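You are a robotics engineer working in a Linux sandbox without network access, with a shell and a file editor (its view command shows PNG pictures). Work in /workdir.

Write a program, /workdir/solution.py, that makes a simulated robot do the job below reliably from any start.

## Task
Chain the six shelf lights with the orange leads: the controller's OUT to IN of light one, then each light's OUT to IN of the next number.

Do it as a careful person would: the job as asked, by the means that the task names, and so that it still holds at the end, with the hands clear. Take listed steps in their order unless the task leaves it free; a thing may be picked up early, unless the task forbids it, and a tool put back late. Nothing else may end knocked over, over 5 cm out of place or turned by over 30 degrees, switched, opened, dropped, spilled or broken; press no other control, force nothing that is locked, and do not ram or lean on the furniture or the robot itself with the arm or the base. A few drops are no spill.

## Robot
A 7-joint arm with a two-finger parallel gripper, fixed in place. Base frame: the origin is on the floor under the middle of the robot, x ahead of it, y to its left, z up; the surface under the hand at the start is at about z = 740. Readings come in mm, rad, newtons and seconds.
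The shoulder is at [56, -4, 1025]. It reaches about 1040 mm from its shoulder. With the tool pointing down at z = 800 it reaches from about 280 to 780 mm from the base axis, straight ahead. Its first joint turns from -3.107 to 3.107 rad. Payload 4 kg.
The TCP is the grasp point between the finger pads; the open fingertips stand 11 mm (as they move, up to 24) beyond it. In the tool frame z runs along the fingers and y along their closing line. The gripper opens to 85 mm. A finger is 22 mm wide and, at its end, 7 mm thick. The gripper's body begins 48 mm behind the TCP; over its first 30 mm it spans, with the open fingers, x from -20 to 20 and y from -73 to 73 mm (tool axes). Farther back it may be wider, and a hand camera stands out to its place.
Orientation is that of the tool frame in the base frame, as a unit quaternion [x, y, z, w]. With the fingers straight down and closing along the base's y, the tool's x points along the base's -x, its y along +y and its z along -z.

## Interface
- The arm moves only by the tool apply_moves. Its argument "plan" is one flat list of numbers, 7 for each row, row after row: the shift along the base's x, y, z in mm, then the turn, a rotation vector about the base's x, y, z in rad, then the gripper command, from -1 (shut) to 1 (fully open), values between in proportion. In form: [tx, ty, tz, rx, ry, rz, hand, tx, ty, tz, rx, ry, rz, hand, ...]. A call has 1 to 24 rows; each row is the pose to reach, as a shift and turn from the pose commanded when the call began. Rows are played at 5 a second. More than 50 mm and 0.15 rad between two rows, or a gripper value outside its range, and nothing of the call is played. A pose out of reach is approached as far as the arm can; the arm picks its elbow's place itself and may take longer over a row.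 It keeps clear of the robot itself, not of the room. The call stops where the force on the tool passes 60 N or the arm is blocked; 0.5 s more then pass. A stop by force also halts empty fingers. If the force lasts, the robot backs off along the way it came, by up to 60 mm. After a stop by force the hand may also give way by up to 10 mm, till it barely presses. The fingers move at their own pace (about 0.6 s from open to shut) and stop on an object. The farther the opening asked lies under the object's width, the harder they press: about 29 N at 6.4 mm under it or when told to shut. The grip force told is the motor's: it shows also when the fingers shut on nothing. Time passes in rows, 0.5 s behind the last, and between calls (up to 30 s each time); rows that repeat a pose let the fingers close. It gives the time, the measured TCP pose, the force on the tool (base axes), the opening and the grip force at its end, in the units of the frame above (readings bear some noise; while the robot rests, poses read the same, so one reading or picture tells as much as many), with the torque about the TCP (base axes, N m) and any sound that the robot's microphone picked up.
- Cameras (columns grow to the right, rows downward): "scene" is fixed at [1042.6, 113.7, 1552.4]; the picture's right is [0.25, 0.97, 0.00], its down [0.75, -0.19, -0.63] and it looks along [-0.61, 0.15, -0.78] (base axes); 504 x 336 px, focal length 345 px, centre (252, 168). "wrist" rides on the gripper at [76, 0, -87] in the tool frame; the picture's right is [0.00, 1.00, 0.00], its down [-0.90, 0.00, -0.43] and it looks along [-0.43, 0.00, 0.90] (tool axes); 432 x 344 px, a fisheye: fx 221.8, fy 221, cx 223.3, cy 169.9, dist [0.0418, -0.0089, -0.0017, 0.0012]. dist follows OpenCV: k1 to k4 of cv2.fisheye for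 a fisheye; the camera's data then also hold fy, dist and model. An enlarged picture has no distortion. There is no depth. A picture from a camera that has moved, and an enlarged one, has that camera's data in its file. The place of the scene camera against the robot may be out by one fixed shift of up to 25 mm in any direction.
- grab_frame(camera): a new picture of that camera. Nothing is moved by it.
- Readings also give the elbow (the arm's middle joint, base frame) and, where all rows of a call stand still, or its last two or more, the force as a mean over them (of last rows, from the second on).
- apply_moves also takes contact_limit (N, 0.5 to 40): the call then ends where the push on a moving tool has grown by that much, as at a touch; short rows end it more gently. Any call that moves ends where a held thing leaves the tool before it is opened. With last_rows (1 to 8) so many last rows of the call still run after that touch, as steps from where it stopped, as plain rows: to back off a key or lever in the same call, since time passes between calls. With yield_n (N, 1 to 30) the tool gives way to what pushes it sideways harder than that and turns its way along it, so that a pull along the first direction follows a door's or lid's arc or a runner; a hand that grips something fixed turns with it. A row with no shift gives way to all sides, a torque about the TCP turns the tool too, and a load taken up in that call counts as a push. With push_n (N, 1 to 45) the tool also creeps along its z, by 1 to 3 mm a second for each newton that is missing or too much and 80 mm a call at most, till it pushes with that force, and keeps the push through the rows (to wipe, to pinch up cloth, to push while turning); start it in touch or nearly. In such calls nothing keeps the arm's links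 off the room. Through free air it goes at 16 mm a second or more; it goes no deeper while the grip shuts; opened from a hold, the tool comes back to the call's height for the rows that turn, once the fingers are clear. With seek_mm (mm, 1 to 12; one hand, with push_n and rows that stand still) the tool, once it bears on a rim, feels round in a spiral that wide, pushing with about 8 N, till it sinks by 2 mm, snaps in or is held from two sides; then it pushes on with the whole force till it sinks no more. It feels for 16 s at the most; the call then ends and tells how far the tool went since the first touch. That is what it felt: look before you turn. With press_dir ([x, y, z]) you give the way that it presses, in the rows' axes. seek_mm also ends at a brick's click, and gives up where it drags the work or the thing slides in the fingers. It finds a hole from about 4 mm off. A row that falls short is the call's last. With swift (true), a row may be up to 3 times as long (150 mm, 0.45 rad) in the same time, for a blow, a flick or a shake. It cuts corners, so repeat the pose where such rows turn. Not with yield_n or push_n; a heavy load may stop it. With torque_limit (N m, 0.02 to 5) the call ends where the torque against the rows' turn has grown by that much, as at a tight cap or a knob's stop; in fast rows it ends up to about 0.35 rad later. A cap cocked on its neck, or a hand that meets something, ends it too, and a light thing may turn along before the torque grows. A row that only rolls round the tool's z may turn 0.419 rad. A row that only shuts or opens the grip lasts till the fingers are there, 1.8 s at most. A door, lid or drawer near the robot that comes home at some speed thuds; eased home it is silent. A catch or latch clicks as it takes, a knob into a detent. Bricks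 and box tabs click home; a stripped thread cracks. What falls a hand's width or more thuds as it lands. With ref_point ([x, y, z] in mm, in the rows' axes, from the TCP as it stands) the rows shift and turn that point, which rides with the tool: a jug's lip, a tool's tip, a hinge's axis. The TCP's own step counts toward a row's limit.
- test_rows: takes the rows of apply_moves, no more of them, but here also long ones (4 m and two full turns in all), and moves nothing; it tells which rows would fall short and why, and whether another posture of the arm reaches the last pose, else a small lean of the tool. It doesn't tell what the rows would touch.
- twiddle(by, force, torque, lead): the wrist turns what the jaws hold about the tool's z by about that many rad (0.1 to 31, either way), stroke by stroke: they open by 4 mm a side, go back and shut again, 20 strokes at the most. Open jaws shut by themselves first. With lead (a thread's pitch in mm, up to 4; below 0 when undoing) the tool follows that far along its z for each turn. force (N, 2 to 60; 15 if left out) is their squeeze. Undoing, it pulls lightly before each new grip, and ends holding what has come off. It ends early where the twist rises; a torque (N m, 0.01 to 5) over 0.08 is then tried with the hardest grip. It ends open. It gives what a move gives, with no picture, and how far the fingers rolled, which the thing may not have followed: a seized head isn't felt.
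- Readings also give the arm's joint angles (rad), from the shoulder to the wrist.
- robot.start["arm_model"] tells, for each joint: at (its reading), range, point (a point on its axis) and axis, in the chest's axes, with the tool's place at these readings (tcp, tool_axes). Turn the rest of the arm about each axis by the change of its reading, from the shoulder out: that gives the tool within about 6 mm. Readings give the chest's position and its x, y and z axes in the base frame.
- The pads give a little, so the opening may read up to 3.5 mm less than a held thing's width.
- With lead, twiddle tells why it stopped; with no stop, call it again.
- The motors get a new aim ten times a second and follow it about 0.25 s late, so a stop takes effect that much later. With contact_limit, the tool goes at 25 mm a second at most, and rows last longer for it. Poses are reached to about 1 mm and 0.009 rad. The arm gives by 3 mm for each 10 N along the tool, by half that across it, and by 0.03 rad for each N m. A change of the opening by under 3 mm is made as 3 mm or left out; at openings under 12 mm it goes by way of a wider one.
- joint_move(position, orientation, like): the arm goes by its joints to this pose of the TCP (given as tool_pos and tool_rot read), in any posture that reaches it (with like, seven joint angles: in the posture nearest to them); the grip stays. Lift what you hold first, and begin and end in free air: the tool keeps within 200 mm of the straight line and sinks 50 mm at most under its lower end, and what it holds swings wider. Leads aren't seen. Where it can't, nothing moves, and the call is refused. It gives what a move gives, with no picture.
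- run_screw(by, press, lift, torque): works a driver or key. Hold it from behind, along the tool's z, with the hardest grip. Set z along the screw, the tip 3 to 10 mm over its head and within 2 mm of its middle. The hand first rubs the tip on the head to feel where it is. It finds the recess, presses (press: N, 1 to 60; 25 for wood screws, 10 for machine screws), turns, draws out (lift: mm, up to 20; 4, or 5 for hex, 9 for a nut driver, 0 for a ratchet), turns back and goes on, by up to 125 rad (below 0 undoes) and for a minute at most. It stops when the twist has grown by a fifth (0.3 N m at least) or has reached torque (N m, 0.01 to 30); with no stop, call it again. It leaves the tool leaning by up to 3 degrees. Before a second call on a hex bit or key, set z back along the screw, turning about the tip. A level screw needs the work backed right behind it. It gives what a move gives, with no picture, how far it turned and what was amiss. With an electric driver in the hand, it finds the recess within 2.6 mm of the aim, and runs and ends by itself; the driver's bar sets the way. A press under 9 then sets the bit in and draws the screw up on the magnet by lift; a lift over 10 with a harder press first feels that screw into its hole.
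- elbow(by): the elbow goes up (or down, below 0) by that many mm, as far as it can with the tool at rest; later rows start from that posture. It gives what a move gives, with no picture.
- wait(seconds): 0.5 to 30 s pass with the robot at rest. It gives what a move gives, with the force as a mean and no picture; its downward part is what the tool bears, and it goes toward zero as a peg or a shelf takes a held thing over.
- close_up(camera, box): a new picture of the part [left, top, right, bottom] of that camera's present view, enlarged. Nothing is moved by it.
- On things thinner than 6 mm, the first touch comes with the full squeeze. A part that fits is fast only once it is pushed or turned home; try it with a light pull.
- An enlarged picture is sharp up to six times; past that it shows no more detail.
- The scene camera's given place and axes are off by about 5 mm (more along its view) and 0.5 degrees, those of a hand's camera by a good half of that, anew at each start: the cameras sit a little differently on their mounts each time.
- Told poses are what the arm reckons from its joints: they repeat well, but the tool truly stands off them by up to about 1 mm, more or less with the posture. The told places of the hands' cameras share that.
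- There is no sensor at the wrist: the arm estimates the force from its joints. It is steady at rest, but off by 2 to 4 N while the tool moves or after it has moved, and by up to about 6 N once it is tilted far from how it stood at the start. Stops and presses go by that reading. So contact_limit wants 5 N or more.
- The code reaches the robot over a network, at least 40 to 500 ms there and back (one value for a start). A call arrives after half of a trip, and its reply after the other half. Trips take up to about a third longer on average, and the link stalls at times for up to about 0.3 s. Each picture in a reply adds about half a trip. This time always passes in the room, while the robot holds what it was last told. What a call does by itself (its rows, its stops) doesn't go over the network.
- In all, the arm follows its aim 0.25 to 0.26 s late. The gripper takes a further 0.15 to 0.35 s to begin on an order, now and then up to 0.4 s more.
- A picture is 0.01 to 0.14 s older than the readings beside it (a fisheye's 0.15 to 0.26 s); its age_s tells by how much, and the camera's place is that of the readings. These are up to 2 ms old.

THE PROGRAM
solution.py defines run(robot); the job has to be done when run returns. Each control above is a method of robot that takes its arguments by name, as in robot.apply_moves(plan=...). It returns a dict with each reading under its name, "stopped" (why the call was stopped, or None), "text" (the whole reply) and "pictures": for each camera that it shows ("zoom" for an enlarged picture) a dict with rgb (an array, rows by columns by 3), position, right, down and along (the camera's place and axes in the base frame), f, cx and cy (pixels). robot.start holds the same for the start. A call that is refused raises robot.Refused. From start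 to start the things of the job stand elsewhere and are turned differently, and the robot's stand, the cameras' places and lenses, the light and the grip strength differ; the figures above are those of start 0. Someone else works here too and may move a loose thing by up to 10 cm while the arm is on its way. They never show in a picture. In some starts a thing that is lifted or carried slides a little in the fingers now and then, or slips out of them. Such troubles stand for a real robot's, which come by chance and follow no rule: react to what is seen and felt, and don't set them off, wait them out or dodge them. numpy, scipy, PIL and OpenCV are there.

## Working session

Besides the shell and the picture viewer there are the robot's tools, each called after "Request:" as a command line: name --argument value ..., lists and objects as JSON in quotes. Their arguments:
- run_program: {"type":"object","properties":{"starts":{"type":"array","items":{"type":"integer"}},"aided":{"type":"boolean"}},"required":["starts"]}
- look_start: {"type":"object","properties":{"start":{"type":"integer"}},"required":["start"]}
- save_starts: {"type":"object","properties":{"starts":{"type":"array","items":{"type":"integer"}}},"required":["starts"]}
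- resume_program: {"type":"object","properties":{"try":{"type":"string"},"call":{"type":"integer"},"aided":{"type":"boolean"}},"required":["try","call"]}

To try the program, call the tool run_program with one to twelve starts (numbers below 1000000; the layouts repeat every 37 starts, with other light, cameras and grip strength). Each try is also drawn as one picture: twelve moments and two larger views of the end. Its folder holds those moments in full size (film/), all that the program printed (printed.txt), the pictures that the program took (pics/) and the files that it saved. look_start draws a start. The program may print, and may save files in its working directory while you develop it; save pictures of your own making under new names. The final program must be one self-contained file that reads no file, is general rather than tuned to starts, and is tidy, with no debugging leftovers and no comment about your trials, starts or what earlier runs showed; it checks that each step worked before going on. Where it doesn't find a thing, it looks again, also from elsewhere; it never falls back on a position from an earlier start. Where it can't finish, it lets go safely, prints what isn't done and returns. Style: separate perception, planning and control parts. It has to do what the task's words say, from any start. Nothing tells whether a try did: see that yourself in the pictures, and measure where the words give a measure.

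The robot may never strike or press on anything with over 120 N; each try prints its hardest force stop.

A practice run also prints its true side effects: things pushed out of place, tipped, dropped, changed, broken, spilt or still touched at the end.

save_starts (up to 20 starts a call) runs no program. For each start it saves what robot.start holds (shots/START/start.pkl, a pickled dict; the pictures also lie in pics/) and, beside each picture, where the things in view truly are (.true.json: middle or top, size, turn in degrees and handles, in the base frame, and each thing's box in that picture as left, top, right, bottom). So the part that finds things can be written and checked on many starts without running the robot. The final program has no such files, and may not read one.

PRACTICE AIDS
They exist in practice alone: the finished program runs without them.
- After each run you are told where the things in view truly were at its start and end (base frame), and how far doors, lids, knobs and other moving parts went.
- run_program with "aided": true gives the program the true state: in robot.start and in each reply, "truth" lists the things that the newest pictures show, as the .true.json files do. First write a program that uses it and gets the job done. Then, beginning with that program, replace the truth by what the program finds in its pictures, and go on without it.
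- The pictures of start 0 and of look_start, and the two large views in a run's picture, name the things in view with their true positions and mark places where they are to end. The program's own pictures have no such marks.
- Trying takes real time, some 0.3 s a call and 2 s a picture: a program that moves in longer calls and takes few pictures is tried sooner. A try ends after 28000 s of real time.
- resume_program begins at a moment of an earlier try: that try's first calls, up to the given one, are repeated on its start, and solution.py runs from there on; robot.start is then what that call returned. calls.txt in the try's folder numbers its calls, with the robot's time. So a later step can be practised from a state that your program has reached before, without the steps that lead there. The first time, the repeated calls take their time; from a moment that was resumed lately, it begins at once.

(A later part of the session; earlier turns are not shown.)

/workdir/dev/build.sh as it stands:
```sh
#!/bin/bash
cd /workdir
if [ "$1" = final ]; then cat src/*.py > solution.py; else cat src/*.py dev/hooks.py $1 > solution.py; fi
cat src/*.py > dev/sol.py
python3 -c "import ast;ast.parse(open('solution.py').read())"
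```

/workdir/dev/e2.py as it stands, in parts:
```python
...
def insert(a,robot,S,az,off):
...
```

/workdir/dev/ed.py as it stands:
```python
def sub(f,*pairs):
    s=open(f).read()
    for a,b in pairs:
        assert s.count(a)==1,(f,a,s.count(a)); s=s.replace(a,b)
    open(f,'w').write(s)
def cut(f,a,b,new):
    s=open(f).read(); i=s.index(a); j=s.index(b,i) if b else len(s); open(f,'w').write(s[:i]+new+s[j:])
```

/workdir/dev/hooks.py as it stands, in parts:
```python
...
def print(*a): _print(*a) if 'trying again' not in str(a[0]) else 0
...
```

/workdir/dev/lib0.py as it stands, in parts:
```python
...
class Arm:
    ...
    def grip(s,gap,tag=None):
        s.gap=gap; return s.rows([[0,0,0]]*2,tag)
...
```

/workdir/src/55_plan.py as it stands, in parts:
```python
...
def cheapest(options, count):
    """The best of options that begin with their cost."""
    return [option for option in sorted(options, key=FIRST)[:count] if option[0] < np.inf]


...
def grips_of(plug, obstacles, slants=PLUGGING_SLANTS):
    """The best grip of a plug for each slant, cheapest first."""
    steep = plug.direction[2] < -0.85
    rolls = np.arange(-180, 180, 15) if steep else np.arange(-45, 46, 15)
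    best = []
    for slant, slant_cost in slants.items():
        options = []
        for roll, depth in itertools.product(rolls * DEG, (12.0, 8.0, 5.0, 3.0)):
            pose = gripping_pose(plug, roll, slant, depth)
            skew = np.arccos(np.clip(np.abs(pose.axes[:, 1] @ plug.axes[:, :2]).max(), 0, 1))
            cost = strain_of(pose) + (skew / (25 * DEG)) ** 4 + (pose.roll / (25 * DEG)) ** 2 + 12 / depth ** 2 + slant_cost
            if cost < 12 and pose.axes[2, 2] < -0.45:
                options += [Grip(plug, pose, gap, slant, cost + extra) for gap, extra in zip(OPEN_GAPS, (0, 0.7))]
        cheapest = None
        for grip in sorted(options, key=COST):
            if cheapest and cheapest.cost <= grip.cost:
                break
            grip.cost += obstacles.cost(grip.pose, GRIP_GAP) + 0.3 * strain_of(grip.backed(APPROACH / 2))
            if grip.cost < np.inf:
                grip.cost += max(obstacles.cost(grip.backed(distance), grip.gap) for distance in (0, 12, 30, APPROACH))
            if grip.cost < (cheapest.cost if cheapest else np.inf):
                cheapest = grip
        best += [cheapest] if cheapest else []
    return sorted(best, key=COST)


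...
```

```bash
cd /workdir && cat src/50_reach.py src/55_plan.py | tail -c +29501; cat src/60_arm.py
```

```text
0]
            angles = itertools.product(outward(plug.centre) + np.arange(-90, 90, 15) * DEG, (0, 25 * DEG))
            for start in (Pose.placing(UP * FINGERTIP, plug.centre + UP * (BODY_HALF + 2), *pair) for pair in angles):
                cost = strain_of(start) + obstacles.cost(start, 0) + 4 * start.tilt + 4 * norm(plug.direction[2:])
                for place in places if cost < np.inf else []:
                    end = start.shifted(place - plug.centre)
                    room = self.place_cost(place)[0] + strain_of(end) + obstacles.cost(end, OPEN_GAPS[0])
                    yield Plan("rake", Grip(plug, start, 0, 0, cost), [end], cost + room, lay=Plug(place, plug.axes))

    def unplugging(self, number):
        """Plans that take the plug out of a socket and lay it on the table."""
        bench = self.bench
        if number // 2 in bench.arches:
            return self.relaying(number ^ 1)
        return self.fetching([bench.lead_from(number) or Lead.stub(bench.standing[number])])


# --------------------------------------------------------------------------
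# Control: arm and camera
# --------------------------------------------------------------------------

class Arm:
    """Moves the tool along lists of poses; keeps the newest readings and counts the sounds heard."""

    MAX_ROWS = 24

    def __init__(self, robot):
        self.robot = robot
        self.opening, self.heard = FULL_GAP, Counter()
        start = robot.start
        self.note(start, outward(np.array(start["tool_pos"])) + start["joint angles"][6])

    @property
    def height(self):
        return self.pose.position[2]

    def call(self, control, **arguments):
        try:
            return getattr(self.robot, control)(**arguments)
        except self.robot.Refused as refusal:
            raise StepFailed(f"the robot refused {control}") from refusal

    def note(self, reply, azimuth_near):
        axes = Rotation.from_quat(reply["tool_rot"]).as_matrix()
        self.pose = Pose.from_axes(reply["tool_pos"], axes, azimuth_near)
        self.gap = reply["finger_gap"]
        self.heard.update(re.findall(r"\w+", " ".join(re.findall(r"^heard.*", reply["text"], re.MULTILINE))))
        return reply

    def rows(self, poses):
        rows, last = [], np.zeros(3)
        for pose in poses:
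            short = Rotation.from_matrix(pose.axes @ self.pose.axes.T).as_rotvec()
            last = min(short, short - 2 * np.pi * unit(short), key=lambda w: norm(w - last))
            rows.append([*(pose.position - self.pose.position), *last, 2 * self.opening / FULL_GAP - 1])
        return np.round(rows, 4)

    def play(self, poses, **options):
        reply = self.call("apply_moves", plan=self.rows(poses).ravel().tolist(), **options)
        return self.note(reply, (self.pose.azimuth + poses[-1].azimuth) / 2)

    def follow(self, poses, step=35.0, settle=0, **options):
        """Go through the poses; tell whether the last one was reached."""
        todo = densify([self.pose, *poses], step, 0.115) + [poses[-1]] * settle
        while todo:
            turns = norm(self.rows(todo[:self.MAX_ROWS])[:, 3:6])
            count = int(np.argmax(turns > 1.8)) or len(turns)
            reply = self.play(todo[:count], **options)
            if reply["stopped"] or not self.is_at(todo[count - 1]):
                return False
            todo = todo[count:]
        return True

    def is_at(self, pose):
        angle = Rotation.from_matrix(pose.axes @ self.pose.axes.T).magnitude()
        return norm(pose.position - self.pose.position) < 8 and angle < 0.03

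    def can_follow(self, poses):
        dense = densify([self.pose, *poses], 250, 0.4)
        while len(dense) > self.MAX_ROWS:
            states = np.array([np.r_[pose.position, 200 * pose.angles] for pose in [self.pose, *dense]])
            steps = norm(np.diff(states, axis=0))
            del dense[np.argmin(1.1 * (steps[1:] + steps[:-1]) - norm(states[2:] - states[:-2]))]
        try:
            return "would fall short" not in self.robot.test_rows(plan=self.rows(dense).ravel().tolist())["text"]
        except self.robot.Refused:
            return False

    def set_opening(self, opening):
        if opening != self.opening:
            self.opening = opening
            self.play([self.pose] * 2)

    def press_down(self, depth, count=MAX_ROWS, **options):
        """Aim at a place straight under the tool, then ease off; tell whether the force has stopped it."""
        rows = [self.pose.shifted(-UP * depth * (i + 1) / count) for i in range(count)]
        stopped = self.play(rows, **options)["stopped"]
        if not stopped:
            self.play([self.pose.shifted(self.pose.position - rows[-1].position)] * 2)
        return bool(stopped)

    def touch_down(self):
        """Creep down to a light touch; give the tool's height there."""
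        if not any(self.press_down(14, contact_limit=6) for _ in range(2)):
            raise StepFailed("nothing is felt where it was seen")
        return self.height

    def reposture(self, pose):
        """Go to a pose in free air by the joints, ending with the elbow up."""
        base = outward(pose.position)
        posture = [base, 0.6, 0.0, 1.4, 0.0, 1.1, float(np.clip(pose.azimuth - base, -3, 3))]
        try:
            reply = self.robot.joint_move(position=pose.position.tolist(), like=posture,
                                          orientation=Rotation.from_matrix(pose.axes).as_quat().tolist())
        except self.robot.Refused:
            return False
        self.note(reply, pose.azimuth)
        return self.is_at(pose)

    def travel(self, pose, settle=0):
        """Move the empty hand between poses that are high above the work."""
        if self.can_follow([pose]) and self.follow([pose], settle=settle):
            return True
        return self.reposture(pose) and self.follow([pose], settle=settle)


class HandCamera:
    """Takes enlarged pictures of chosen places with the camera on the hand."""

    FREE_VIEW = np.array([[-1.0, -0.88], [1.0, 0.15]])

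    def __init__(self, arm):
        self.arm = arm
        self.lens = arm.call("grab_frame", camera="wrist")["pictures"]["wrist"]
        self.mount, self.white = np.zeros(6), np.ones(3)
        told = View(self.lens)
        self.place, self.axes = arm.pose.to_tool(told.position), arm.pose.axes.T @ told.axes

    def slopes(self, points):
        local = (self.arm.pose.to_tool(points) - self.place) @ self.axes - self.mount[:3]
        return local[..., :2] / np.maximum(local[..., 2:], 1.0)

    def square(self, middle, half):
        corners = fisheye_pixels(self.lens, middle + half * np.array([[-1, -1], [1, -1], [-1, 1], [1, 1]]))
        xs, ys = np.sort(np.clip(corners, 0, self.lens["rgb"].shape[1::-1]), axis=0).T
        box = [int(xs[1]), int(ys[1]), int(np.ceil(xs[2])), int(np.ceil(ys[2]))]
        return self.arm.call("close_up", camera="wrist", box=box)["pictures"]["zoom"]

    def detail(self, point, radius):
        """A view of what lies within a radius of a point, fingers and all."""
        depth = (self.arm.pose.to_tool(point) - self.place) @ self.axes[:, 2]
        return View(self.square(self.slopes(point), radius / depth), self.mount, self.white, (self.arm.pose, self.arm.gap))

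    def cover(self, points):
        """A view of the given points, as far as the open fingers leave them free."""
        slopes = self.slopes(points)
        low, high = np.clip([slopes.min(axis=0), slopes.max(axis=0)], *self.FREE_VIEW)
        width, height = np.maximum(high - low, 0.2)
        count = 2 if width > max(0.9, 1.2 * height) else 1
        half = max(width / count + 0.04, height) / 2
        middle = (low + high) / 2
        shifts = (np.arange(count) - (count - 1) / 2) * width / count
        picture = stitch([self.square(middle + [shift, 0], half) for shift in shifts])
        last_row = int(picture["cy"] + picture["f"] * self.FREE_VIEW[1, 1])
        return View({**picture, "rgb": picture["rgb"][:max(last_row, 8)]}, self.mount, self.white)

    def tour(self, poses, points):
        """Views of the given points from each of the poses that can be reached."""
        self.arm.opening = FULL_GAP
        return [self.cover(points) for pose in poses if self.arm.travel(pose, settle=2)]


class SceneCamera:
    """Takes enlarged pictures of chosen places with the fixed camera."""

    def __init__(self, arm):
        self.arm = arm
        self.mount, self.white = np.zeros(6), np.ones(3)
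        self.whole = self.overview()

    def overview(self):
        return View(self.arm.call("grab_frame", camera="scene")["pictures"]["scene"], self.mount, self.white)

    def cover(self, points):
        pixels = View(self.whole.picture, self.mount).project(points)[0]
        size = np.array(self.whole.rgb.shape[1::-1])
        low = np.clip(np.floor(pixels.min(axis=0)), 0, size - 24)
        high = np.clip(np.ceil(pixels.max(axis=0)), low + 24, size)
        picture = self.arm.call("close_up", camera="scene", box=[int(v) for v in (*low, *high)])["pictures"]["zoom"]
        return View(picture, self.mount, self.white, (self.arm.pose, self.arm.gap))
```

```bash
cd /workdir && python3 - <<'E'
import sys; sys.path.insert(0,'dev')
from ed import *
sub('src/55_plan.py',
("        cheapest = None\n","        chosen = None\n"),
("            if cheapest and cheapest.cost <= grip.cost:","            if chosen and chosen.cost <= grip.cost:"),
("            if grip.cost < (cheapest.cost if cheapest else np.inf):\n                cheapest = grip\n        best += [cheapest] if cheapest else []","            if grip.cost < (chosen.cost if chosen else np.inf):\n                chosen = grip\n        best += [chosen] if chosen else []"))
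E
dev/build.sh && cp -r src bak/v029 && cat dev/hooks.py | head -120 && python3 -c "
import sys; sys.path.insert(0,'dev'); import sol; print('ok')"
```

```text
# ---------------- dev hooks ----------------
import pickle as _pk, time as _tm, traceback as _tb
np.set_printoptions(precision=1,suppress=True,linewidth=220)
_D={'n':0,'truth':[],'t':0,'log':[],'job':None,'sum':[]}
_STD=('mean force','stops so far','time','tool_pos','tool_rot','ft_force','moment','finger_gap','finger_force','joint angles','elbow','chest position','chest axes',"joints allow a turn about the tool's z of")
def _log(*a):
    s=' '.join(str(round(float(x),2)) if isinstance(x,(float,np.floating)) else str(x) for x in a); _D['log'].append(f"[{_D['t']:.0f}] {s}")
    open('log.txt','a').write(_D['log'][-1]+'\n')
class _Proxy:
    def __init__(s,r): s._r=r; s.start=r.start; s.Refused=r.Refused
    def __getattr__(s,name):
        f=getattr(s._r,name)
        def g(**k):
            try: r=f(**k)
            except s.Refused as e: _log('  refused',name,str(e)[:150]); raise
            _D['t']=r.get('time',_D['t']) or _D['t']
            if _D['t']>_D.get('limit',2300): _D['limit']=1e9; raise RuntimeError('dev time limit')
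            for p in r.get('pictures',{}).values(): p['truth']=r.get('truth') or []; _D['truth']=p['truth']
            if name in('apply_moves','joint_move'):
                ex=[l for l in r['text'].split('\n') if l.split(':')[0] not in _STD and l]
                if ex or r['stopped'] or name=='joint_move' or 'push_n' in k: _log('  ',name,{a:b for a,b in k.items() if a in('push_n','seek_mm','contact_limit')},r['tool_pos'],'F',r['ft_force'],'gap',r['finger_gap'],str(ex or r['stopped']).replace('; the commanded pose is now the measured one','').split(': the force on the tool changed')[0][:200])
            if name=='test_rows' and 'would fall short' in r['text']: _log('   test:',r['text'][:200].replace('\n',' '))
            return r
        return g
def _pv(v): return dict(picture=v.picture,hand=v.hand and (v.hand[0].position,v.hand[0].angles,v.hand[1]))
def _pp(p): return p and (p.centre,p.axes,p.misfit)
def _bench(b): return dict(standing=[_pp(p) for p in b.standing],leads=[([_pp(p) for p in l.plugs],l.cord,l.doubt) for l in b.leads],strays=[_pp(p) for p in b.strays])
def _save(kind,**k):
    j=_D['job'].lookout; b=j.board; _D['n']+=1
    _pk.dump(dict(k,board=(b.lenses,b.axes[:,0],{k+1:b.sockets[2*k+1] for k in b.links},{k:b.sockets[2*k] for k in b.links}),cam=(j.camera.mount,j.camera.white),scn=(j.scene.mount,j.scene.white),table=j.table and (j.table.corner,j.table.depth.astype(np.float32))),open(f"{_D['n']:03d}_{kind}.pkl",'wb')); return _D['n']
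def _uv(p): b=_D['job'].board; return np.rint((p-b.sockets[3])@b.axes+[0,0,TOP_HEIGHT]).astype(int)
def _ang(a): return round((a-bearing(_D['job'].board.axes[:,1]))/DEG)
def _tp(p,T):
    T=[t for t in T if t['name']=='orange plug']
    if not T: return None
    t=min(T,key=lambda t:norm(np.array(t['centre'])-p.centre))
    return t if norm(np.array(t['centre'])-p.centre)<20 else None
def _cmp(p,T):
    t=_tp(p,T)
    return f"err {p.centre-t['centre']} tilt {np.arccos(abs(p.direction[2]))/DEG:.0f}/{t.get('tilt')}" if t else '-'
def _wrap(cls,name,before=None,after=None):
    f=getattr(cls,name)
    def g(s,*a,**k):
        c=before(s,*a,**k) if before else None
        r=f(s,*a,**k)
        if after: after(s,r,c,*a,**k)
        return r
    setattr(cls,name,g)
def _upd(s,r,c,sg):
    n=_save('look',views=[_pv(v) for v in sg.views],before=c,after=_bench(s))
    nm=lambda p: s.socket_of(p) if s.socket_of(p) is not None else tuple(_uv(p.centre).tolist())
    _log('look',n,len(sg.views),''.join('x' if p else '.' for p in s.standing),' '.join(f"{nm(l.plugs[0])}-{nm(l.plugs[1])}:{l.doubt:.0f}" for l in s.leads).replace(', ',','),'strays',[nm(p) for p in s.strays])
_wrap(Bench,'update',lambda s,sg:_bench(s),_upd)
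def _rdy(s,plan):
    _D['kinds']=_D.get('kinds','')+('k' if plan.kind=='rake' else plan.kind[0])
    g=plan.grip; _log('plan',plan.kind,plan.cost,'grip',_uv(g.plug.centre),'pitch',round(-np.arcsin(g.plug.direction[2])/DEG),'c',g.cost,'slant',round(g.slant/DEG),'az',_ang(g.pose.azimuth),'roll',round(g.pose.roll/DEG),'->',plan.socket,'az',_ang(plan.course[-1].azimuth),'aside',plan.way and round(norm(level(plan.course[-2].position-plan.way[-1].position))),'spot',plan.lay and (_uv(plan.lay.centre)[:2].tolist(),_ang(bearing(plan.lay.direction))))
_wrap(Hand,'get_ready',_rdy)
_det=HandCamera.detail
def _detail(s,*a): v=_det(s,*a); _D['detail']=v; return v
HandCamera.detail=_detail
_aim=Hand.aimed
def _aimed(s,g):
    try: r=_aim(s,g)
    finally: n=_save('aim',view=_pv(_D['detail']),plug=_pp(g.plug))
    _log(' aim',n,r.plug.centre-g.plug.centre,_cmp(r.plug,_D['truth'])); return r
Hand.aimed=_aimed
def _meas(s,held,sock):
    p=held.in_base(s.arm.pose); a=s.camera.detail(p.centre,36)
    n=_save('held',wrist=_pv(a),held=_pp(held)); t=_tp(p,a.picture['truth'])
    _log(' held',n,held.centre,round(np.arcsin(held.direction[0])/DEG),'true',t and (s.arm.pose.to_tool(np.array(t['centre'])),t.get('tilt')),'gap',s.arm.gap)
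_wrap(Hand,'push_home',_meas)
_wrap(Bench,'move_with_board',lambda s,a,b:(_log('BOARD MOVED',b.position-a.position,b.azimuth/DEG),_D['sum'].append('board')))
_wrap(Lookout,'felt_top',None,lambda s,r,c,b:_log('TOP seen',b.top,'felt',r))
_wrap(Arm,'press_down',lambda s,*a,**k:s.pose.position,lambda s,r,c,*a,**k:(_log('  down',a[0],k.get('contact_limit'),r,s.pose.position-c),a[0]==11 and _D.update(kinds=_D.get('kinds','')+'.')))
_init=Job.__init__
def _ji(s,*r): _D['job']=s; _init(s,*r)
Job.__init__=_ji
_sf=StepFailed.__init__
def _sfi(s,*a): _sf(s,*a); _log('FAIL',*a,_D['job'] and (_D['job'].arm.pose.position,_D['job'].arm.gap)); _D['sum'].append(f"{_D['t']:.0f}:{a[0][4:24]}")
StepFailed.__init__=_sfi
_run=run
_print=print
def print(*a): _print(*a) if 'trying again' not in str(a[0]) else 0
def run(robot):
    t0=_tm.time()
    try: _run(_Proxy(robot))
    except Exception: open('trace.txt','w').write(_tb.format_exc()); print(_tb.format_exc()[-60:])
    j=_D['job']
    print('real',round(_tm.time()-t0),'sim',_D['t'],j and j.open_links,_D.get('kinds'),j and {k:v for k,v in j.arm.heard.items() if k!='heard'},_D['sum'][:8])
    if j: j.lookout.step_aside(); cv2.imwrite('end.png',j.lookout.scene.cover(ring(j.board.middle,300)).picture['rgb'][...,::-1])
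ok
```

Request:
run_program --starts '[18513,18515,18519,18522,18505,18517,18520,18521,18512,18514,18516,18523]'

```text
start 18513: the program ran to its end; ended at 1153 s after 581 calls; force stops 0; side effects: none; picture: runs/029_start18513/film.png
truly, at the start (base frame, mm): orange lead middle [261.0, 443.0, 744.0]; orange plug middle [156.0, 343.0, 746.0], turned -47.0 degrees; orange plug middle [367.0, 542.0, 746.0], turned -47.0 degrees; orange lead middle [313.0, 184.0, 744.0]; orange plug middle [408.0, 74.0, 746.0], turned 41.0 degrees; orange plug middle [219.0, 293.0, 746.0], turned 41.0 degrees; orange lead middle [394.0, 166.0, 744.0]; orange plug middle [494.0, 62.0, 746.0], turned 44.0 degrees; orange plug middle [293.0, 270.0, 746.0], turned 44.0 degrees; orange lead middle [422.0, 186.0, 744.0]; orange plug middle [526.0, 85.0, 746.0], turned 46.0 degrees; orange plug middle [319.0, 287.0, 746.0], turned 46.0 degrees; orange lead middle [614.0, 98.0, 744.0]; orange plug middle [512.0, -4.0, 746.0], turned -45.0 degrees; orange plug middle [717.0, 201.0, 746.0], turned -45.0 degrees; orange lead middle [729.0, 130.0, 744.0]
truly, at the end (base frame, mm): orange lead middle [417.0, 507.0, 847.0]; orange plug middle [400.0, 451.0, 788.0], turned -68.0 degrees; orange plug middle [461.0, 505.0, 788.0], turned -125.0 degrees; orange lead middle [391.0, 425.0, 843.0]; orange plug middle [340.0, 384.0, 788.0], turned -80.0 degrees; orange plug middle [455.0, 403.0, 788.0], turned -109.0 degrees; orange lead middle [456.0, 316.0, 831.0]; orange plug middle [393.0, 336.0, 788.0], turned 159.0 degrees; orange plug middle [551.0, 315.0, 788.0], turned -116.0 degrees; orange lead middle [462.0, 298.0, 841.0]; orange plug middle [436.0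, 297.0, 788.0], turned 165.0 degrees; orange plug middle [497.0, 364.0, 788.0], turned 10.0 degrees; orange lead middle [515.0, 184.0, 834.0]; orange plug middle [586.0, 161.0, 788.0], turned 48.0 degrees; orange plug middle [490.0, 249.0, 788.0], turned 11.0 degrees; orange lead middle [582.0, 212.0, 824.0]
real 1334 sim 1146.5 [] ococococococc {'snap': 12, 'thud': 1} ["1024:plug's way is blocke"]

start 18515: the program ran to its end; ended at 1367 s after 728 calls; force stops 0; side effects: none; picture: runs/029_start18515/film.png
truly, at the start (base frame, mm): orange lead middle [306.0, 576.0, 744.0]; orange plug middle [194.0, 484.0, 746.0], turned -51.0 degrees; orange plug middle [418.0, 668.0, 746.0], turned -51.0 degrees; orange lead middle [312.0, 320.0, 744.0]; orange plug middle [408.0, 212.0, 746.0], turned 41.0 degrees; orange plug middle [217.0, 429.0, 746.0], turned 41.0 degrees; orange lead middle [351.0, 334.0, 744.0]; orange plug middle [452.0, 231.0, 746.0], turned 44.0 degrees; orange plug middle [249.0, 437.0, 746.0], turned 44.0 degrees; orange lead middle [444.0, 306.0, 744.0]; orange plug middle [545.0, 202.0, 746.0], turned 44.0 degrees; orange plug middle [344.0, 410.0, 746.0], turned 44.0 degrees; orange lead middle [670.0, 226.0, 744.0]; orange plug middle [570.0, 121.0, 746.0], turned -44.0 degrees; orange plug middle [770.0, 331.0, 746.0], turned -44.0 degrees; orange lead middle [744.0, 267.0, 744.0]
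truly, at the end (base frame, mm): orange lead middle [502.0, 604.0, 818.0]; orange plug middle [504.0, 621.0, 790.0], turned -96.0 degrees; orange plug middle [440.0, 571.0, 788.0], turned -136.0 degrees; orange lead middle [402.0, 502.0, 826.0]; orange plug middle [489.0, 519.0, 789.0], turned 37.0 degrees; orange plug middle [375.0, 510.0, 789.0], turned -102.0 degrees; orange lead middle [484.0, 433.0, 832.0]; orange plug middle [578.0, 424.0, 788.0], turned 38.0 degrees; orange plug middle [424.0, 457.0, 788.0], turned -116.0 degrees; orange lead middle [530.0, 425.0, 829.0]; orange plug middle [464.0, 415.0, 789.0], turned -6.0 degrees; orange plug middle [529.0, 477.0, 788.0], turned 52.0 degrees; orange lead middle [549.0, 309.0, 807.0]; orange plug middle [602.0, 268.0, 788.0], turned 33.0 degrees; orange plug middle [513.0, 363.0, 788.0], turned 20.0 degrees; orange lead middle [596.0, 359.0, 808.0]
real 1627 sim 1360.5 [] fococoppcocpococ {'snap': 12} ['903:plug has given way i']

start 18519: the program ran to its end; ended at 1007 s after 563 calls; force stops 0; side effects: none; picture: runs/029_start18519/film.png
truly, at the start (base frame, mm): orange lead middle [174.0, 526.0, 744.0]; orange plug middle [72.0, 424.0, 746.0], turned -45.0 degrees; orange plug middle [277.0, 628.0, 746.0], turned -45.0 degrees; orange lead middle [230.0, 254.0, 744.0]; orange plug middle [336.0, 156.0, 746.0], turned 48.0 degrees; orange plug middle [123.0, 351.0, 746.0], turned 48.0 degrees; orange lead middle [265.0, 279.0, 744.0]; orange plug middle [366.0, 175.0, 746.0], turned 44.0 degrees; orange plug middle [165.0, 384.0, 746.0], turned 44.0 degrees; orange lead middle [341.0, 258.0, 744.0]; orange plug middle [446.0, 158.0, 746.0], turned 46.0 degrees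; orange plug middle [237.0, 359.0, 746.0], turned 46.0 degrees; orange lead middle [660.0, 254.0, 744.0]; orange plug middle [559.0, 150.0, 746.0], turned -44.0 degrees; orange plug middle [760.0, 358.0, 746.0], turned -44.0 degrees; orange lead middle [635.0, 156.0, 744.0]
truly, at the end (base frame, mm): orange lead middle [328.0, 588.0, 842.0]; orange plug middle [322.0, 544.0, 788.0], turned 80.0 degrees; orange plug middle [386.0, 593.0, 788.0], turned -149.0 degrees; orange lead middle [405.0, 389.0, 827.0]; orange plug middle [346.0, 387.0, 789.0], turned -74.0 degrees; orange plug middle [412.0, 450.0, 788.0], turned 22.0 degrees; orange lead middle [301.0, 488.0, 859.0]; orange plug middle [256.0, 482.0, 788.0], turned -107.0 degrees; orange plug middle [372.0, 492.0, 788.0], turned -93.0 degrees; orange lead middle [392.0, 445.0, 838.0]; orange plug middle [307.0, 430.0, 789.0], turned -66.0 degrees; orange plug middle [461.0, 398.0, 789.0], turned -106.0 degrees; orange lead middle [497.0, 312.0, 818.0]; orange plug middle [436.0, 294.0, 788.0], turned -4.0 degrees; orange plug middle [502.0, 356.0, 789.0], turned 68.0 degrees; orange lead middle [458.0, 282.0, 844.0]
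real 1183 sim 1000.6 [] ococococococ {'snap': 12} ['board']

start 18522: the program ran to its end; ended at 1051 s after 576 calls; force stops 0; side effects: none; picture: runs/029_start18522/film.png
truly, at the start (base frame, mm): orange lead middle [202.0, 532.0, 744.0]; orange plug middle [101.0, 429.0, 746.0], turned -45.0 degrees; orange plug middle [304.0, 635.0, 746.0], turned -45.0 degrees; orange lead middle [255.0, 255.0, 744.0]; orange plug middle [357.0, 153.0, 746.0], turned 45.0 degrees; orange plug middle [153.0, 358.0, 746.0], turned 45.0 degrees; orange lead middle [314.0, 242.0, 744.0]; orange plug middle [416.0, 140.0, 746.0], turned 45.0 degrees; orange plug middle [211.0, 345.0, 746.0], turned 45.0 degrees; orange lead middle [366.0, 252.0, 744.0]; orange plug middle [475.0, 157.0, 746.0], turned 49.0 degrees; orange plug middle [256.0, 347.0, 746.0], turned 49.0 degrees; orange lead middle [594.0, 216.0, 744.0]; orange plug middle [497.0, 109.0, 746.0], turned -42.0 degrees; orange plug middle [691.0, 324.0, 746.0], turned -42.0 degrees; orange lead middle [698.0, 197.0, 744.0]
truly, at the end (base frame, mm): orange lead middle [340.0, 588.0, 846.0]; orange plug middle [331.0, 541.0, 789.0], turned 68.0 degrees; orange plug middle [393.0, 593.0, 788.0], turned -149.0 degrees; orange lead middle [320.0, 515.0, 844.0]; orange plug middle [268.0, 476.0, 788.0], turned -80.0 degrees; orange plug middle [384.0, 491.0, 788.0], turned -110.0 degrees; orange lead middle [394.0, 408.0, 822.0]; orange plug middle [477.0, 400.0, 788.0], turned 52.0 degrees; orange plug middle [321.0, 426.0, 789.0], turned -89.0 degrees; orange lead middle [364.0, 442.0, 826.0]; orange plug middle [425.0, 451.0, 788.0], turned 45.0 degrees; orange plug middle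 [362.0, 386.0, 788.0], turned -111.0 degrees; orange lead middle [444.0, 274.0, 811.0]; orange plug middle [414.0, 336.0, 788.0], turned -156.0 degrees; orange plug middle [508.0, 245.0, 788.0], turned -120.0 degrees; orange lead middle [515.0, 319.0, 822.0]
real 1223 sim 1045.0 [] ococococococ {'snap': 12} ['board']

start 18505: the program ran to its end; ended at 1062 s after 621 calls; force stops 0; side effects: none; picture: runs/029_start18505/film.png
truly, at the start (base frame, mm): orange lead middle [244.0, 545.0, 744.0]; orange plug middle [120.0, 471.0, 746.0], turned -59.0 degrees; orange plug middle [369.0, 619.0, 746.0], turned -59.0 degrees; orange lead middle [327.0, 253.0, 744.0]; orange plug middle [429.0, 151.0, 746.0], turned 45.0 degrees; orange plug middle [225.0, 355.0, 746.0], turned 45.0 degrees; orange lead middle [354.0, 275.0, 744.0]; orange plug middle [458.0, 174.0, 746.0], turned 46.0 degrees; orange plug middle [251.0, 376.0, 746.0], turned 46.0 degrees; orange lead middle [378.0, 310.0, 744.0]; orange plug middle [481.0, 207.0, 746.0], turned 45.0 degrees; orange plug middle [276.0, 412.0, 746.0], turned 45.0 degrees; orange lead middle [606.0, 165.0, 744.0]; orange plug middle [495.0, 72.0, 746.0], turned -50.0 degrees; orange plug middle [718.0, 258.0, 746.0], turned -50.0 degrees; orange lead middle [762.0, 228.0, 744.0]
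truly, at the end (base frame, mm): orange lead middle [471.0, 552.0, 820.0]; orange plug middle [409.0, 529.0, 789.0], turned 58.0 degrees; orange plug middle [471.0, 579.0, 788.0], turned 72.0 degrees; orange lead middle [436.0, 424.0, 829.0]; orange plug middle [499.0, 436.0, 788.0], turned 51.0 degrees; orange plug middle [434.0, 373.0, 788.0], turned -105.0 degrees; orange lead middle [478.0, 430.0, 829.0]; orange plug middle [549.0, 384.0, 788.0], turned 21.0 degrees; orange plug middle [394.0, 415.0, 788.0], turned -101.0 degrees; orange lead middle [401.0, 508.0, 830.0]; orange plug middle [343.0, 467.0, 788.0], turned -76.0 degrees; orange plug middle [459.0, 478.0, 788.0], turned -129.0 degrees; orange lead middle [544.0, 282.0, 805.0]; orange plug middle [484.0, 322.0, 788.0], turned -148.0 degrees; orange plug middle [575.0, 228.0, 789.0], turned -138.0 degrees; orange lead middle [593.0, 304.0, 827.0]
real 1232 sim 1056.0 [] ococococococ {'snap': 12} ['board', 'board', 'board']

start 18517: the program ran to its end; ended at 1452 s after 740 calls; force stops 1, the hardest at 64 N; side effects: none; picture: runs/029_start18517/film.png
truly, at the start (base frame, mm): orange lead middle [379.0, 551.0, 744.0]; orange plug middle [270.0, 456.0, 746.0], turned -49.0 degrees; orange plug middle [488.0, 646.0, 746.0], turned -49.0 degrees; orange lead middle [492.0, 238.0, 744.0]; orange plug middle [586.0, 128.0, 746.0], turned 40.0 degrees; orange plug middle [399.0, 348.0, 746.0], turned 38.0 degrees; orange lead middle [418.0, 316.0, 744.0]; orange plug middle [529.0, 223.0, 746.0], turned 50.0 degrees; orange plug middle [308.0, 409.0, 746.0], turned 50.0 degrees; orange lead middle [494.0, 323.0, 744.0]; orange plug middle [597.0, 222.0, 746.0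], turned 45.0 degrees; orange plug middle [391.0, 425.0, 746.0], turned 45.0 degrees; orange lead middle [738.0, 247.0, 744.0]; orange plug middle [623.0, 159.0, 746.0], turned -53.0 degrees; orange plug middle [854.0, 334.0, 746.0], turned -53.0 degrees; orange lead middle [837.0, 227.0, 744.0]
truly, at the end (base frame, mm): orange lead middle [565.0, 580.0, 810.0]; orange plug middle [507.0, 552.0, 789.0], turned 26.0 degrees; orange plug middle [568.0, 604.0, 788.0], turned -10.0 degrees; orange lead middle [562.0, 434.0, 823.0]; orange plug middle [600.0, 462.0, 789.0], turned -111.0 degrees; orange plug middle [536.0, 397.0, 789.0], turned -132.0 degrees; orange lead middle [556.0, 423.0, 832.0]; orange plug middle [650.0, 411.0, 788.0], turned 20.0 degrees; orange plug middle [495.0, 438.0, 788.0], turned -127.0 degrees; orange lead middle [498.0, 520.0, 851.0]; orange plug middle [443.0, 489.0, 788.0], turned -160.0 degrees; orange plug middle [558.0, 502.0, 788.0], turned -151.0 degrees; orange lead middle [662.0, 310.0, 841.0]; orange plug middle [588.0, 347.0, 788.0], turned -104.0 degrees; orange plug middle [680.0, 256.0, 789.0], turned 78.0 degrees; orange lead middle [687.0, 322.0, 852.0]
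real 1710 sim 1444.5 [] forcococforcocfocp {'snap': 12} ['1370:plug has given way i']

start 18520: the program ran to its end; ended at 1266 s after 673 calls; force stops 0; side effects: none; picture: runs/029_start18520/film.png
truly, at the start (base frame, mm): orange lead middle [374.0, 492.0, 744.0]; orange plug middle [260.0, 402.0, 746.0], turned -51.0 degrees; orange plug middle [487.0, 582.0, 746.0], turned -51.0 degrees; orange lead middle [418.0, 220.0, 744.0]; orange plug middle [517.0, 115.0, 746.0], turned 43.0 degrees; orange plug middle [319.0, 326.0, 746.0], turned 43.0 degrees; orange lead middle [488.0, 198.0, 744.0]; orange plug middle [593.0, 98.0, 746.0], turned 46.0 degrees; orange plug middle [384.0, 298.0, 746.0], turned 46.0 degrees; orange lead middle [460.0, 276.0, 744.0]; orange plug middle [572.0, 184.0, 746.0], turned 50.0 degrees; orange plug middle [349.0, 369.0, 746.0], turned 50.0 degrees; orange lead middle [750.0, 157.0, 744.0]; orange plug middle [653.0, 50.0, 746.0], turned -42.0 degrees; orange plug middle [848.0, 264.0, 746.0], turned -42.0 degrees; orange lead middle [852.0, 210.0, 744.0]
truly, at the end (base frame, mm): orange lead middle [550.0, 551.0, 827.0]; orange plug middle [519.0, 490.0, 789.0], turned -151.0 degrees; orange plug middle [582.0, 542.0, 788.0], turned -167.0 degrees; orange lead middle [558.0, 397.0, 820.0]; orange plug middle [613.0, 400.0, 788.0], turned 7.0 degrees; orange plug middle [550.0, 335.0, 788.0], turned -128.0 degrees; orange lead middle [596.0, 363.0, 823.0]; orange plug middle [508.0, 376.0, 788.0], turned -156.0 degrees; orange plug middle [665.0, 349.0, 789.0], turned -168.0 degrees; orange lead middle [504.0, 458.0, 842.0]; orange plug middle [571.0, 440.0, 789.0], turned 23.0 degrees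; orange plug middle [457.0, 426.0, 788.0], turned -119.0 degrees; orange lead middle [709.0, 268.0, 833.0]; orange plug middle [643.0, 245.0, 788.0], turned -19.0 degrees; orange plug middle [706.0, 309.0, 788.0], turned 128.0 degrees; orange lead middle [673.0, 252.0, 825.0]
real 1416 sim 1258.9 [] orrrkrcocococococ {'snap': 12} []

start 18521: the program ran to its end; ended at 1008 s after 541 calls; force stops 0; side effects: none; picture: runs/029_start18521/film.png
truly, at the start (base frame, mm): orange lead middle [291.0, 412.0, 744.0]; orange plug middle [177.0, 322.0, 746.0], turned -52.0 degrees; orange plug middle [405.0, 501.0, 746.0], turned -52.0 degrees; orange lead middle [346.0, 149.0, 744.0]; orange plug middle [454.0, 53.0, 746.0], turned 48.0 degrees; orange plug middle [238.0, 246.0, 746.0], turned 48.0 degrees; orange lead middle [412.0, 141.0, 744.0]; orange plug middle [520.0, 45.0, 746.0], turned 48.0 degrees; orange plug middle [303.0, 237.0, 746.0], turned 48.0 degrees; orange lead middle [425.0, 191.0, 744.0]; orange plug middle [528.0, 89.0, 746.0], turned 45.0 degrees; orange plug middle [323.0, 294.0, 746.0], turned 45.0 degrees; orange lead middle [665.0, 86.0, 744.0]; orange plug middle [562.0, -15.0, 746.0], turned -46.0 degrees; orange plug middle [769.0, 187.0, 746.0], turned -46.0 degrees; orange lead middle [771.0, 102.0, 744.0]
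truly, at the end (base frame, mm): orange lead middle [472.0, 489.0, 846.0]; orange plug middle [454.0, 434.0, 789.0], turned -14.0 degrees; orange plug middle [520.0, 481.0, 788.0], turned -141.0 degrees; orange lead middle [477.0, 329.0, 829.0]; orange plug middle [541.0, 337.0, 788.0], turned 53.0 degrees; orange plug middle [474.0, 277.0, 788.0], turned -94.0 degrees; orange lead middle [519.0, 309.0, 813.0]; orange plug middle [435.0, 320.0, 788.0], turned -155.0 degrees; orange plug middle [589.0, 283.0, 788.0], turned -145.0 degrees; orange lead middle [447.0, 409.0, 840.0]; orange plug middle [387.0, 374.0, 789.0], turned -85.0 degrees; orange plug middle [503.0, 380.0, 788.0], turned -126.0 degrees; orange lead middle [539.0, 156.0, 833.0]; orange plug middle [522.0, 223.0, 788.0], turned 175.0 degrees; orange plug middle [608.0, 126.0, 788.0], turned -136.0 degrees; orange lead middle [604.0, 202.0, 806.0]
real 1198 sim 1002.9 [] ococococococ {'snap': 12} []

start 18512: the program ran to its end; ended at 1262 s after 622 calls; force stops 0; side effects: none; picture: runs/029_start18512/film.png
truly, at the start (base frame, mm): orange lead middle [450.0, 449.0, 744.0]; orange plug middle [357.0, 338.0, 746.0], turned -40.0 degrees; orange plug middle [544.0, 559.0, 746.0], turned -40.0 degrees; orange lead middle [515.0, 131.0, 744.0]; orange plug middle [622.0, 35.0, 746.0], turned 48.0 degrees; orange plug middle [407.0, 228.0, 746.0], turned 48.0 degrees; orange lead middle [504.0, 197.0, 744.0]; orange plug middle [608.0, 96.0, 746.0], turned 46.0 degrees; orange plug middle [401.0, 298.0, 746.0], turned 46.0 degrees; orange lead middle [538.0, 213.0, 744.0]; orange plug middle [644.0, 114.0, 746.0], turned 47.0 degrees; orange plug middle [432.0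, 312.0, 746.0], turned 47.0 degrees; orange lead middle [841.0, 123.0, 745.0]; orange plug middle [715.0, 51.0, 746.0], turned -60.0 degrees; orange plug middle [969.0, 190.0, 746.0], turned -63.0 degrees; orange lead middle [878.0, 122.0, 744.0]
truly, at the end (base frame, mm): orange lead middle [622.0, 491.0, 812.0]; orange plug middle [562.0, 473.0, 788.0], turned 32.0 degrees; orange plug middle [627.0, 522.0, 788.0], turned -18.0 degrees; orange lead middle [607.0, 383.0, 823.0]; orange plug middle [650.0, 377.0, 788.0], turned -8.0 degrees; orange plug middle [583.0, 317.0, 788.0], turned -132.0 degrees; orange lead middle [633.0, 358.0, 825.0]; orange plug middle [544.0, 360.0, 788.0], turned -134.0 degrees; orange plug middle [698.0, 324.0, 788.0], turned -171.0 degrees; orange lead middle [553.0, 449.0, 843.0]; orange plug middle [495.0, 413.0, 788.0], turned -80.0 degrees; orange plug middle [611.0, 420.0, 788.0], turned -150.0 degrees; orange lead middle [695.0, 218.0, 850.0]; orange plug middle [631.0, 264.0, 789.0], turned -160.0 degrees; orange plug middle [719.0, 167.0, 788.0], turned -172.0 degrees; orange lead middle [721.0, 231.0, 855.0]
real 1459 sim 1254.3 [] fococococfocfoc {'snap': 12} []

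start 18514: the program ran to its end; ended at 1216 s after 547 calls; force stops 0; side effects: none; picture: runs/029_start18514/film.png
truly, at the start (base frame, mm): orange lead middle [291.0, 515.0, 744.0]; orange plug middle [196.0, 406.0, 746.0], turned -41.0 degrees; orange plug middle [387.0, 624.0, 746.0], turned -41.0 degrees; orange lead middle [335.0, 239.0, 744.0]; orange plug middle [434.0, 133.0, 746.0], turned 43.0 degrees; orange plug middle [237.0, 345.0, 746.0], turned 43.0 degrees; orange lead middle [347.0, 274.0, 744.0]; orange plug middle [449.0, 170.0, 746.0], turned 44.0 degrees; orange plug middle [246.0, 377.0, 746.0], turned 44.0 degrees; orange lead middle [407.0, 302.0, 744.0]; orange plug middle [507.0, 197.0, 746.0], turned 44.0 degrees; orange plug middle [307.0, 407.0, 746.0], turned 44.0 degrees; orange lead middle [717.0, 232.0, 744.0]; orange plug middle [615.0, 129.0, 746.0], turned -44.0 degrees; orange plug middle [819.0, 334.0, 746.0], turned -46.0 degrees; orange lead middle [681.0, 142.0, 744.0]
truly, at the end (base frame, mm): orange lead middle [487.0, 561.0, 847.0]; orange plug middle [426.0, 541.0, 789.0], turned 44.0 degrees; orange plug middle [489.0, 591.0, 788.0], turned -17.0 degrees; orange lead middle [453.0, 436.0, 822.0]; orange plug middle [516.0, 448.0, 789.0], turned 51.0 degrees; orange plug middle [451.0, 385.0, 788.0], turned -107.0 degrees; orange lead middle [494.0, 408.0, 824.0]; orange plug middle [411.0, 427.0, 788.0], turned -158.0 degrees; orange plug middle [566.0, 396.0, 788.0], turned -135.0 degrees; orange lead middle [412.0, 517.0, 830.0]; orange plug middle [361.0, 478.0, 788.0], turned -75.0 degrees; orange plug middle [476.0, 489.0, 788.0], turned -128.0 degrees; orange lead middle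 [604.0, 295.0, 828.0]; orange plug middle [607.0, 354.0, 788.0], turned -142.0 degrees; orange plug middle [542.0, 291.0, 791.0], turned 61.0 degrees; orange lead middle [524.0, 269.0, 842.0]
real 1350 sim 1207.5 [] ococococococ {'snap': 12} []

start 18516: the program ran to its end; ended at 1780 s after 970 calls; force stops 0; side effects: none; picture: runs/029_start18516/film.png
truly, at the start (base frame, mm): orange lead middle [354.0, 553.0, 743.0]; orange plug middle [265.0, 439.0, 746.0], turned -38.0 degrees; orange plug middle [444.0, 666.0, 746.0], turned -38.0 degrees; orange lead middle [314.0, 334.0, 744.0]; orange plug middle [418.0, 234.0, 746.0], turned 43.0 degrees; orange plug middle [199.0, 421.0, 746.0], turned 59.0 degrees; orange lead middle [375.0, 279.0, 744.0]; orange plug middle [494.0, 199.0, 746.0], turned 47.0 degrees; orange plug middle [242.0, 335.0, 746.0], turned 73.0 degrees; orange lead middle [438.0, 319.0, 744.0]; orange plug middle [535.0, 212.0, 746.0], turned 42.0 degrees; orange plug middle [341.0, 427.0, 746.0], turned 42.0 degrees; orange lead middle [706.0, 261.0, 744.0]; orange plug middle [600.0, 162.0, 746.0], turned -47.0 degrees; orange plug middle [812.0, 359.0, 746.0], turned -47.0 degrees; orange lead middle [814.0, 275.0, 744.0]
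truly, at the end (base frame, mm): orange lead middle [532.0, 456.0, 832.0]; orange plug middle [526.0, 486.0, 789.0], turned -39.0 degrees; orange plug middle [462.0, 424.0, 789.0], turned 129.0 degrees; orange lead middle [431.0, 560.0, 836.0]; orange plug middle [372.0, 519.0, 788.0], turned -132.0 degrees; orange plug middle [487.0, 528.0, 789.0], turned -139.0 degrees; orange lead middle [469.0, 606.0, 800.0]; orange plug middle [502.0, 630.0, 788.0], turned 171.0 degrees; orange plug middle [438.0, 580.0, 788.0], turned -134.0 degrees; orange lead middle [506.0, 458.0, 820.0]; orange plug middle [421.0, 467.0, 788.0], turned -155.0 degrees; orange plug middle [576.0, 433.0, 788.0], turned -146.0 degrees; orange lead middle [584.0, 332.0, 840.0]; orange plug middle [510.0, 372.0, 788.0], turned -98.0 degrees; orange plug middle [599.0, 277.0, 789.0], turned 83.0 degrees; orange lead middle [611.0, 337.0, 838.0]
real 1985 sim 1772.9 [] focorcocoooocrcocfocp {'snap': 12} ['882:plug does not find i', 'board', '1008:fingers did not clos', '1050:fingers did not clos', '1182:fingers did not clos']

start 18523: the program ran to its end; ended at 1403 s after 762 calls; force stops 0; side effects: none; picture: runs/029_start18523/film.png
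truly, at the start (base frame, mm): orange lead middle [213.0, 522.0, 743.0]; orange plug middle [115.0, 416.0, 746.0], turned -43.0 degrees; orange plug middle [311.0, 628.0, 746.0], turned -43.0 degrees; orange lead middle [210.0, 367.0, 744.0]; orange plug middle [267.0, 234.0, 746.0], turned 24.0 degrees; orange plug middle [152.0, 500.0, 746.0], turned 24.0 degrees; orange lead middle [295.0, 228.0, 746.0]; orange plug middle [381.0, 113.0, 746.0], turned 34.0 degrees; orange plug middle [189.0, 325.0, 747.0], turned 56.0 degrees; orange lead middle [268.0, 289.0, 745.0]; orange plug middle [360.0, 177.0, 746.0], turned 37.0 degrees; orange plug middle [164.0, 389.0, 746.0], turned 51.0 degrees; orange lead middle [582.0, 248.0, 744.0]; orange plug middle [478.0, 147.0, 746.0], turned -46.0 degrees; orange plug middle [686.0, 349.0, 746.0], turned -46.0 degrees; orange lead middle [605.0, 150.0, 744.0]
truly, at the end (base frame, mm): orange lead middle [508.0, 322.0, 829.0]; orange plug middle [505.0, 360.0, 788.0], turned -111.0 degrees; orange plug middle [441.0, 297.0, 789.0], turned -172.0 degrees; orange lead middle [436.0, 291.0, 806.0]; orange plug middle [493.0, 245.0, 788.0], turned 84.0 degrees; orange plug middle [400.0, 337.0, 788.0], turned 61.0 degrees; orange lead middle [386.0, 397.0, 825.0]; orange plug middle [464.0, 400.0, 788.0], turned -131.0 degrees; orange plug middle [308.0, 429.0, 788.0], turned 28.0 degrees; orange lead middle [385.0, 388.0, 834.0]; orange plug middle [349.0, 387.0, 788.0], turned 156.0 degrees; orange plug middle [413.0, 451.0, 788.0], turned 56.0 degrees; orange lead middle [368.0, 586.0, 848.0]; orange plug middle [383.0, 595.0, 789.0], turned 55.0 degrees; orange plug middle [320.0, 543.0, 788.0], turned 106.0 degrees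; orange lead middle [313.0, 503.0, 806.0]
real 1761 sim 1396.9 [] ocococococofocrc {'snap': 13, 'pop': 1} []
```

```bash
cd /workdir && cat dev/lg.sh; W=190 N=60 dev/lg.sh 29 18517 1290 1445
```

```text
#!/bin/bash
# lg.sh run start from to
awk -F'[][]' -v a=$3 -v b=$4 '$2>=a && $2<=b' /workdir/runs/$(printf %03d $1)_start$2/log.txt | grep -v 'test: would\|joint_move {}' | sed -E 's/ (0-1|2-3|4-5|6-7):[0-9]+//g; s/apply_moves //; s/true None //; s/ +/ /g' | cut -c1-${W:-170} | head -${N:-90}
[1295] {'contact_limit': 6} [680.9, 390.2, 813.8] F [0.3, -0.9, 2.5] gap 12.0 ["stopped in row 20
[1295] down 14 6 True [-0.2 0.4 -5.4]
[1300] down 10 None False [ 0.2 -0.7 -6.1]
[1304] {'contact_limit': 24.0} [677.0, 384.5, 804.2] F [-2.8, -1.5, 4.7] gap 12.0 ['heard: snap', "stopped in row 16
[1304] down 40 24.0 True [ 0.1 0.4 -6.9]
[1319] look 48 4 xxxxxxxxxx.x 11-(248,-69,11):9 8-9:12 strays []
[1319] plan close 1.24 grip [248 -69 11] pitch 25 c 0.94 slant -42 az -68 roll 14 -> 10 az -17 aside 0 spot None
[1328] aim 49 [ 0.2 0.1 -0. ] -
[1351] held 50 [ 4. 0. 24.7] -42 gap 12.0
[1357] {'contact_limit': 6} [608.0, 304.9, 813.9] F [-0.7, -0.4, 1.3] gap 12.0 ["stopped in row 18
[1357] down 14 6 True [-0.2 0.4 -4.7]
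[1362] down 10 None False [ 2. 1. -5.6]
[1365] {'contact_limit': 24.0} [614.0, 299.5, 809.1] F [0.7, 1.2, 1.1] gap 12.0 ["stopped in row 13
[1365] down 40 24.0 True [ 0.4 0.4 -2.5]
[1370] {'contact_limit': 40.0} [615.6, 300.3, 800.6] F [-2.0, 0.4, 1.8] gap 12.0 ['stopped in row 19: the force on the tool passed its limit at 64 N (the readings are from after the stop)']
[1370] down 40 40.0 True [ 1.6 0.8 -8.5]
[1370] FAIL the plug has given way in the fingers (array([615.6, 300.3, 800.6]), 12.0)
[1371] {'contact_limit': 8} [615.6, 300.2, 800.6] F [-1.0, 0.7, -1.0] gap 12.0 ["stopped in row 4
[1387] look 51 5 xxxxxxxxxxxx 10-11:10 8-9:8 strays []
[1387] plan press 0.14 grip [260 1 53] pitch 87 c 0.14 slant -42 az -10 roll 2 -> 10 az -10 aside [] spot None
[1395] aim 52 [ 1.5 0.5 -0. ] -
[1406] {'contact_limit': 40.0} [623.2, 302.4, 801.8] F [0.2, 2.3, 3.2] gap 12.0 ['heard: snap', "stopped in row 22
[1406] down 40 40.0 True [ 1.5 1. -7.6]
[1420] look 53 4 xxxxxxxxxxxx 8-9:10 10-11:9 strays []
[1432] look 54 4 xxxxxxxxxxxx 8-9:10 10-11:9 strays []
[1444] look 55 4 xxxxxxxxxxxx 8-9:10 10-11:9 strays []
```

```bash
cd /workdir && W=190 N=70 dev/lg.sh 29 18514 960 1210
```

```text
[963] down 10 None False [-0.8 -0.7 -7.7]
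[966] {'contact_limit': 24.0} [605.0, 227.1, 807.9] F [-0.5, 0.5, 4.6] gap 12.1 ['heard: snap', "stopped in row 14
[966] down 40 24.0 True [ 0.4 -0.2 -5.6]
[989] look 33 4 xxxxxxxxxx.. 9-8:9 (422,227,6)-(427,-61,6):1 strays []
[989] plan open 6.96 grip [422 227 6] pitch 0 c 0.56 slant 30 az 1 roll 0 -> 10 az 107 aside 0 spot ([431, 122], -54)
[1008] aim 34 [ 0.5 -2.2 -0. ] -
[1046] held 35 [-6. 0. 23.7] 30 gap 12.1
[1052] {'contact_limit': 6} [524.1, 294.2, 818.0] F [1.6, 1.0, 0.9] gap 12.1 ["stopped in row 16
[1052] down 14 6 True [-0.3 0.2 -4.1]
[1058] down 10 None False [-0.6 -0.4 -3.4]
[1064] down 10 None False [ 0.7 -0.1 -6.8]
[1067] {'contact_limit': 24.0} [531.1, 298.4, 813.4] F [1.9, -0.8, 1.8] gap 12.1 ["stopped in row 11
[1067] down 40 24.0 True [-0.2 0.6 -2.1]
[1071] {'contact_limit': 40.0} [530.1, 298.2, 804.4] F [1.2, -2.1, -10.3] gap 12.1 ['heard: snap', "stopped in row 16
[1071] down 40 40.0 True [-1. -0.2 -9. ]
[1094] look 36 4 xxxxxxxxxxx. 10-(463,114,8):7 8-9:9 strays []
[1094] plan close 2.46 grip [463 114 8] pitch 8 c 0.49 slant 35 az -52 roll 0 -> 11 az 84 aside 0 spot None
[1104] aim 37 [-0. -0.5 -0. ] -
[1135] held 38 [-5.9 -0. 24.4] 35 gap 12.1
[1141] {'contact_limit': 6} [589.5, 365.3, 816.2] F [1.2, -0.5, 1.3] gap 12.1 ["stopped in row 16
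[1141] down 14 6 True [ 0. 0.4 -4.3]
[1147] down 10 None False [-0.6 -0.5 -6.8]
[1151] {'contact_limit': 24.0} [594.5, 368.7, 806.5] F [-0.9, -1.2, 0.2] gap 12.1 ['heard: snap', "stopped in row 15
[1151] down 40 24.0 True [-0.5 0.3 -6.6]
[1172] look 39 4 xxxxxxxxxxxx 11-10:12 8-9:11 strays []
[1189] look 40 4 xxxxxxxxxxxx 8-9:11 10-11:12 strays []
[1208] look 41 4 xxxxxxxxxxxx 8-9:9 10-11:15 strays []
```

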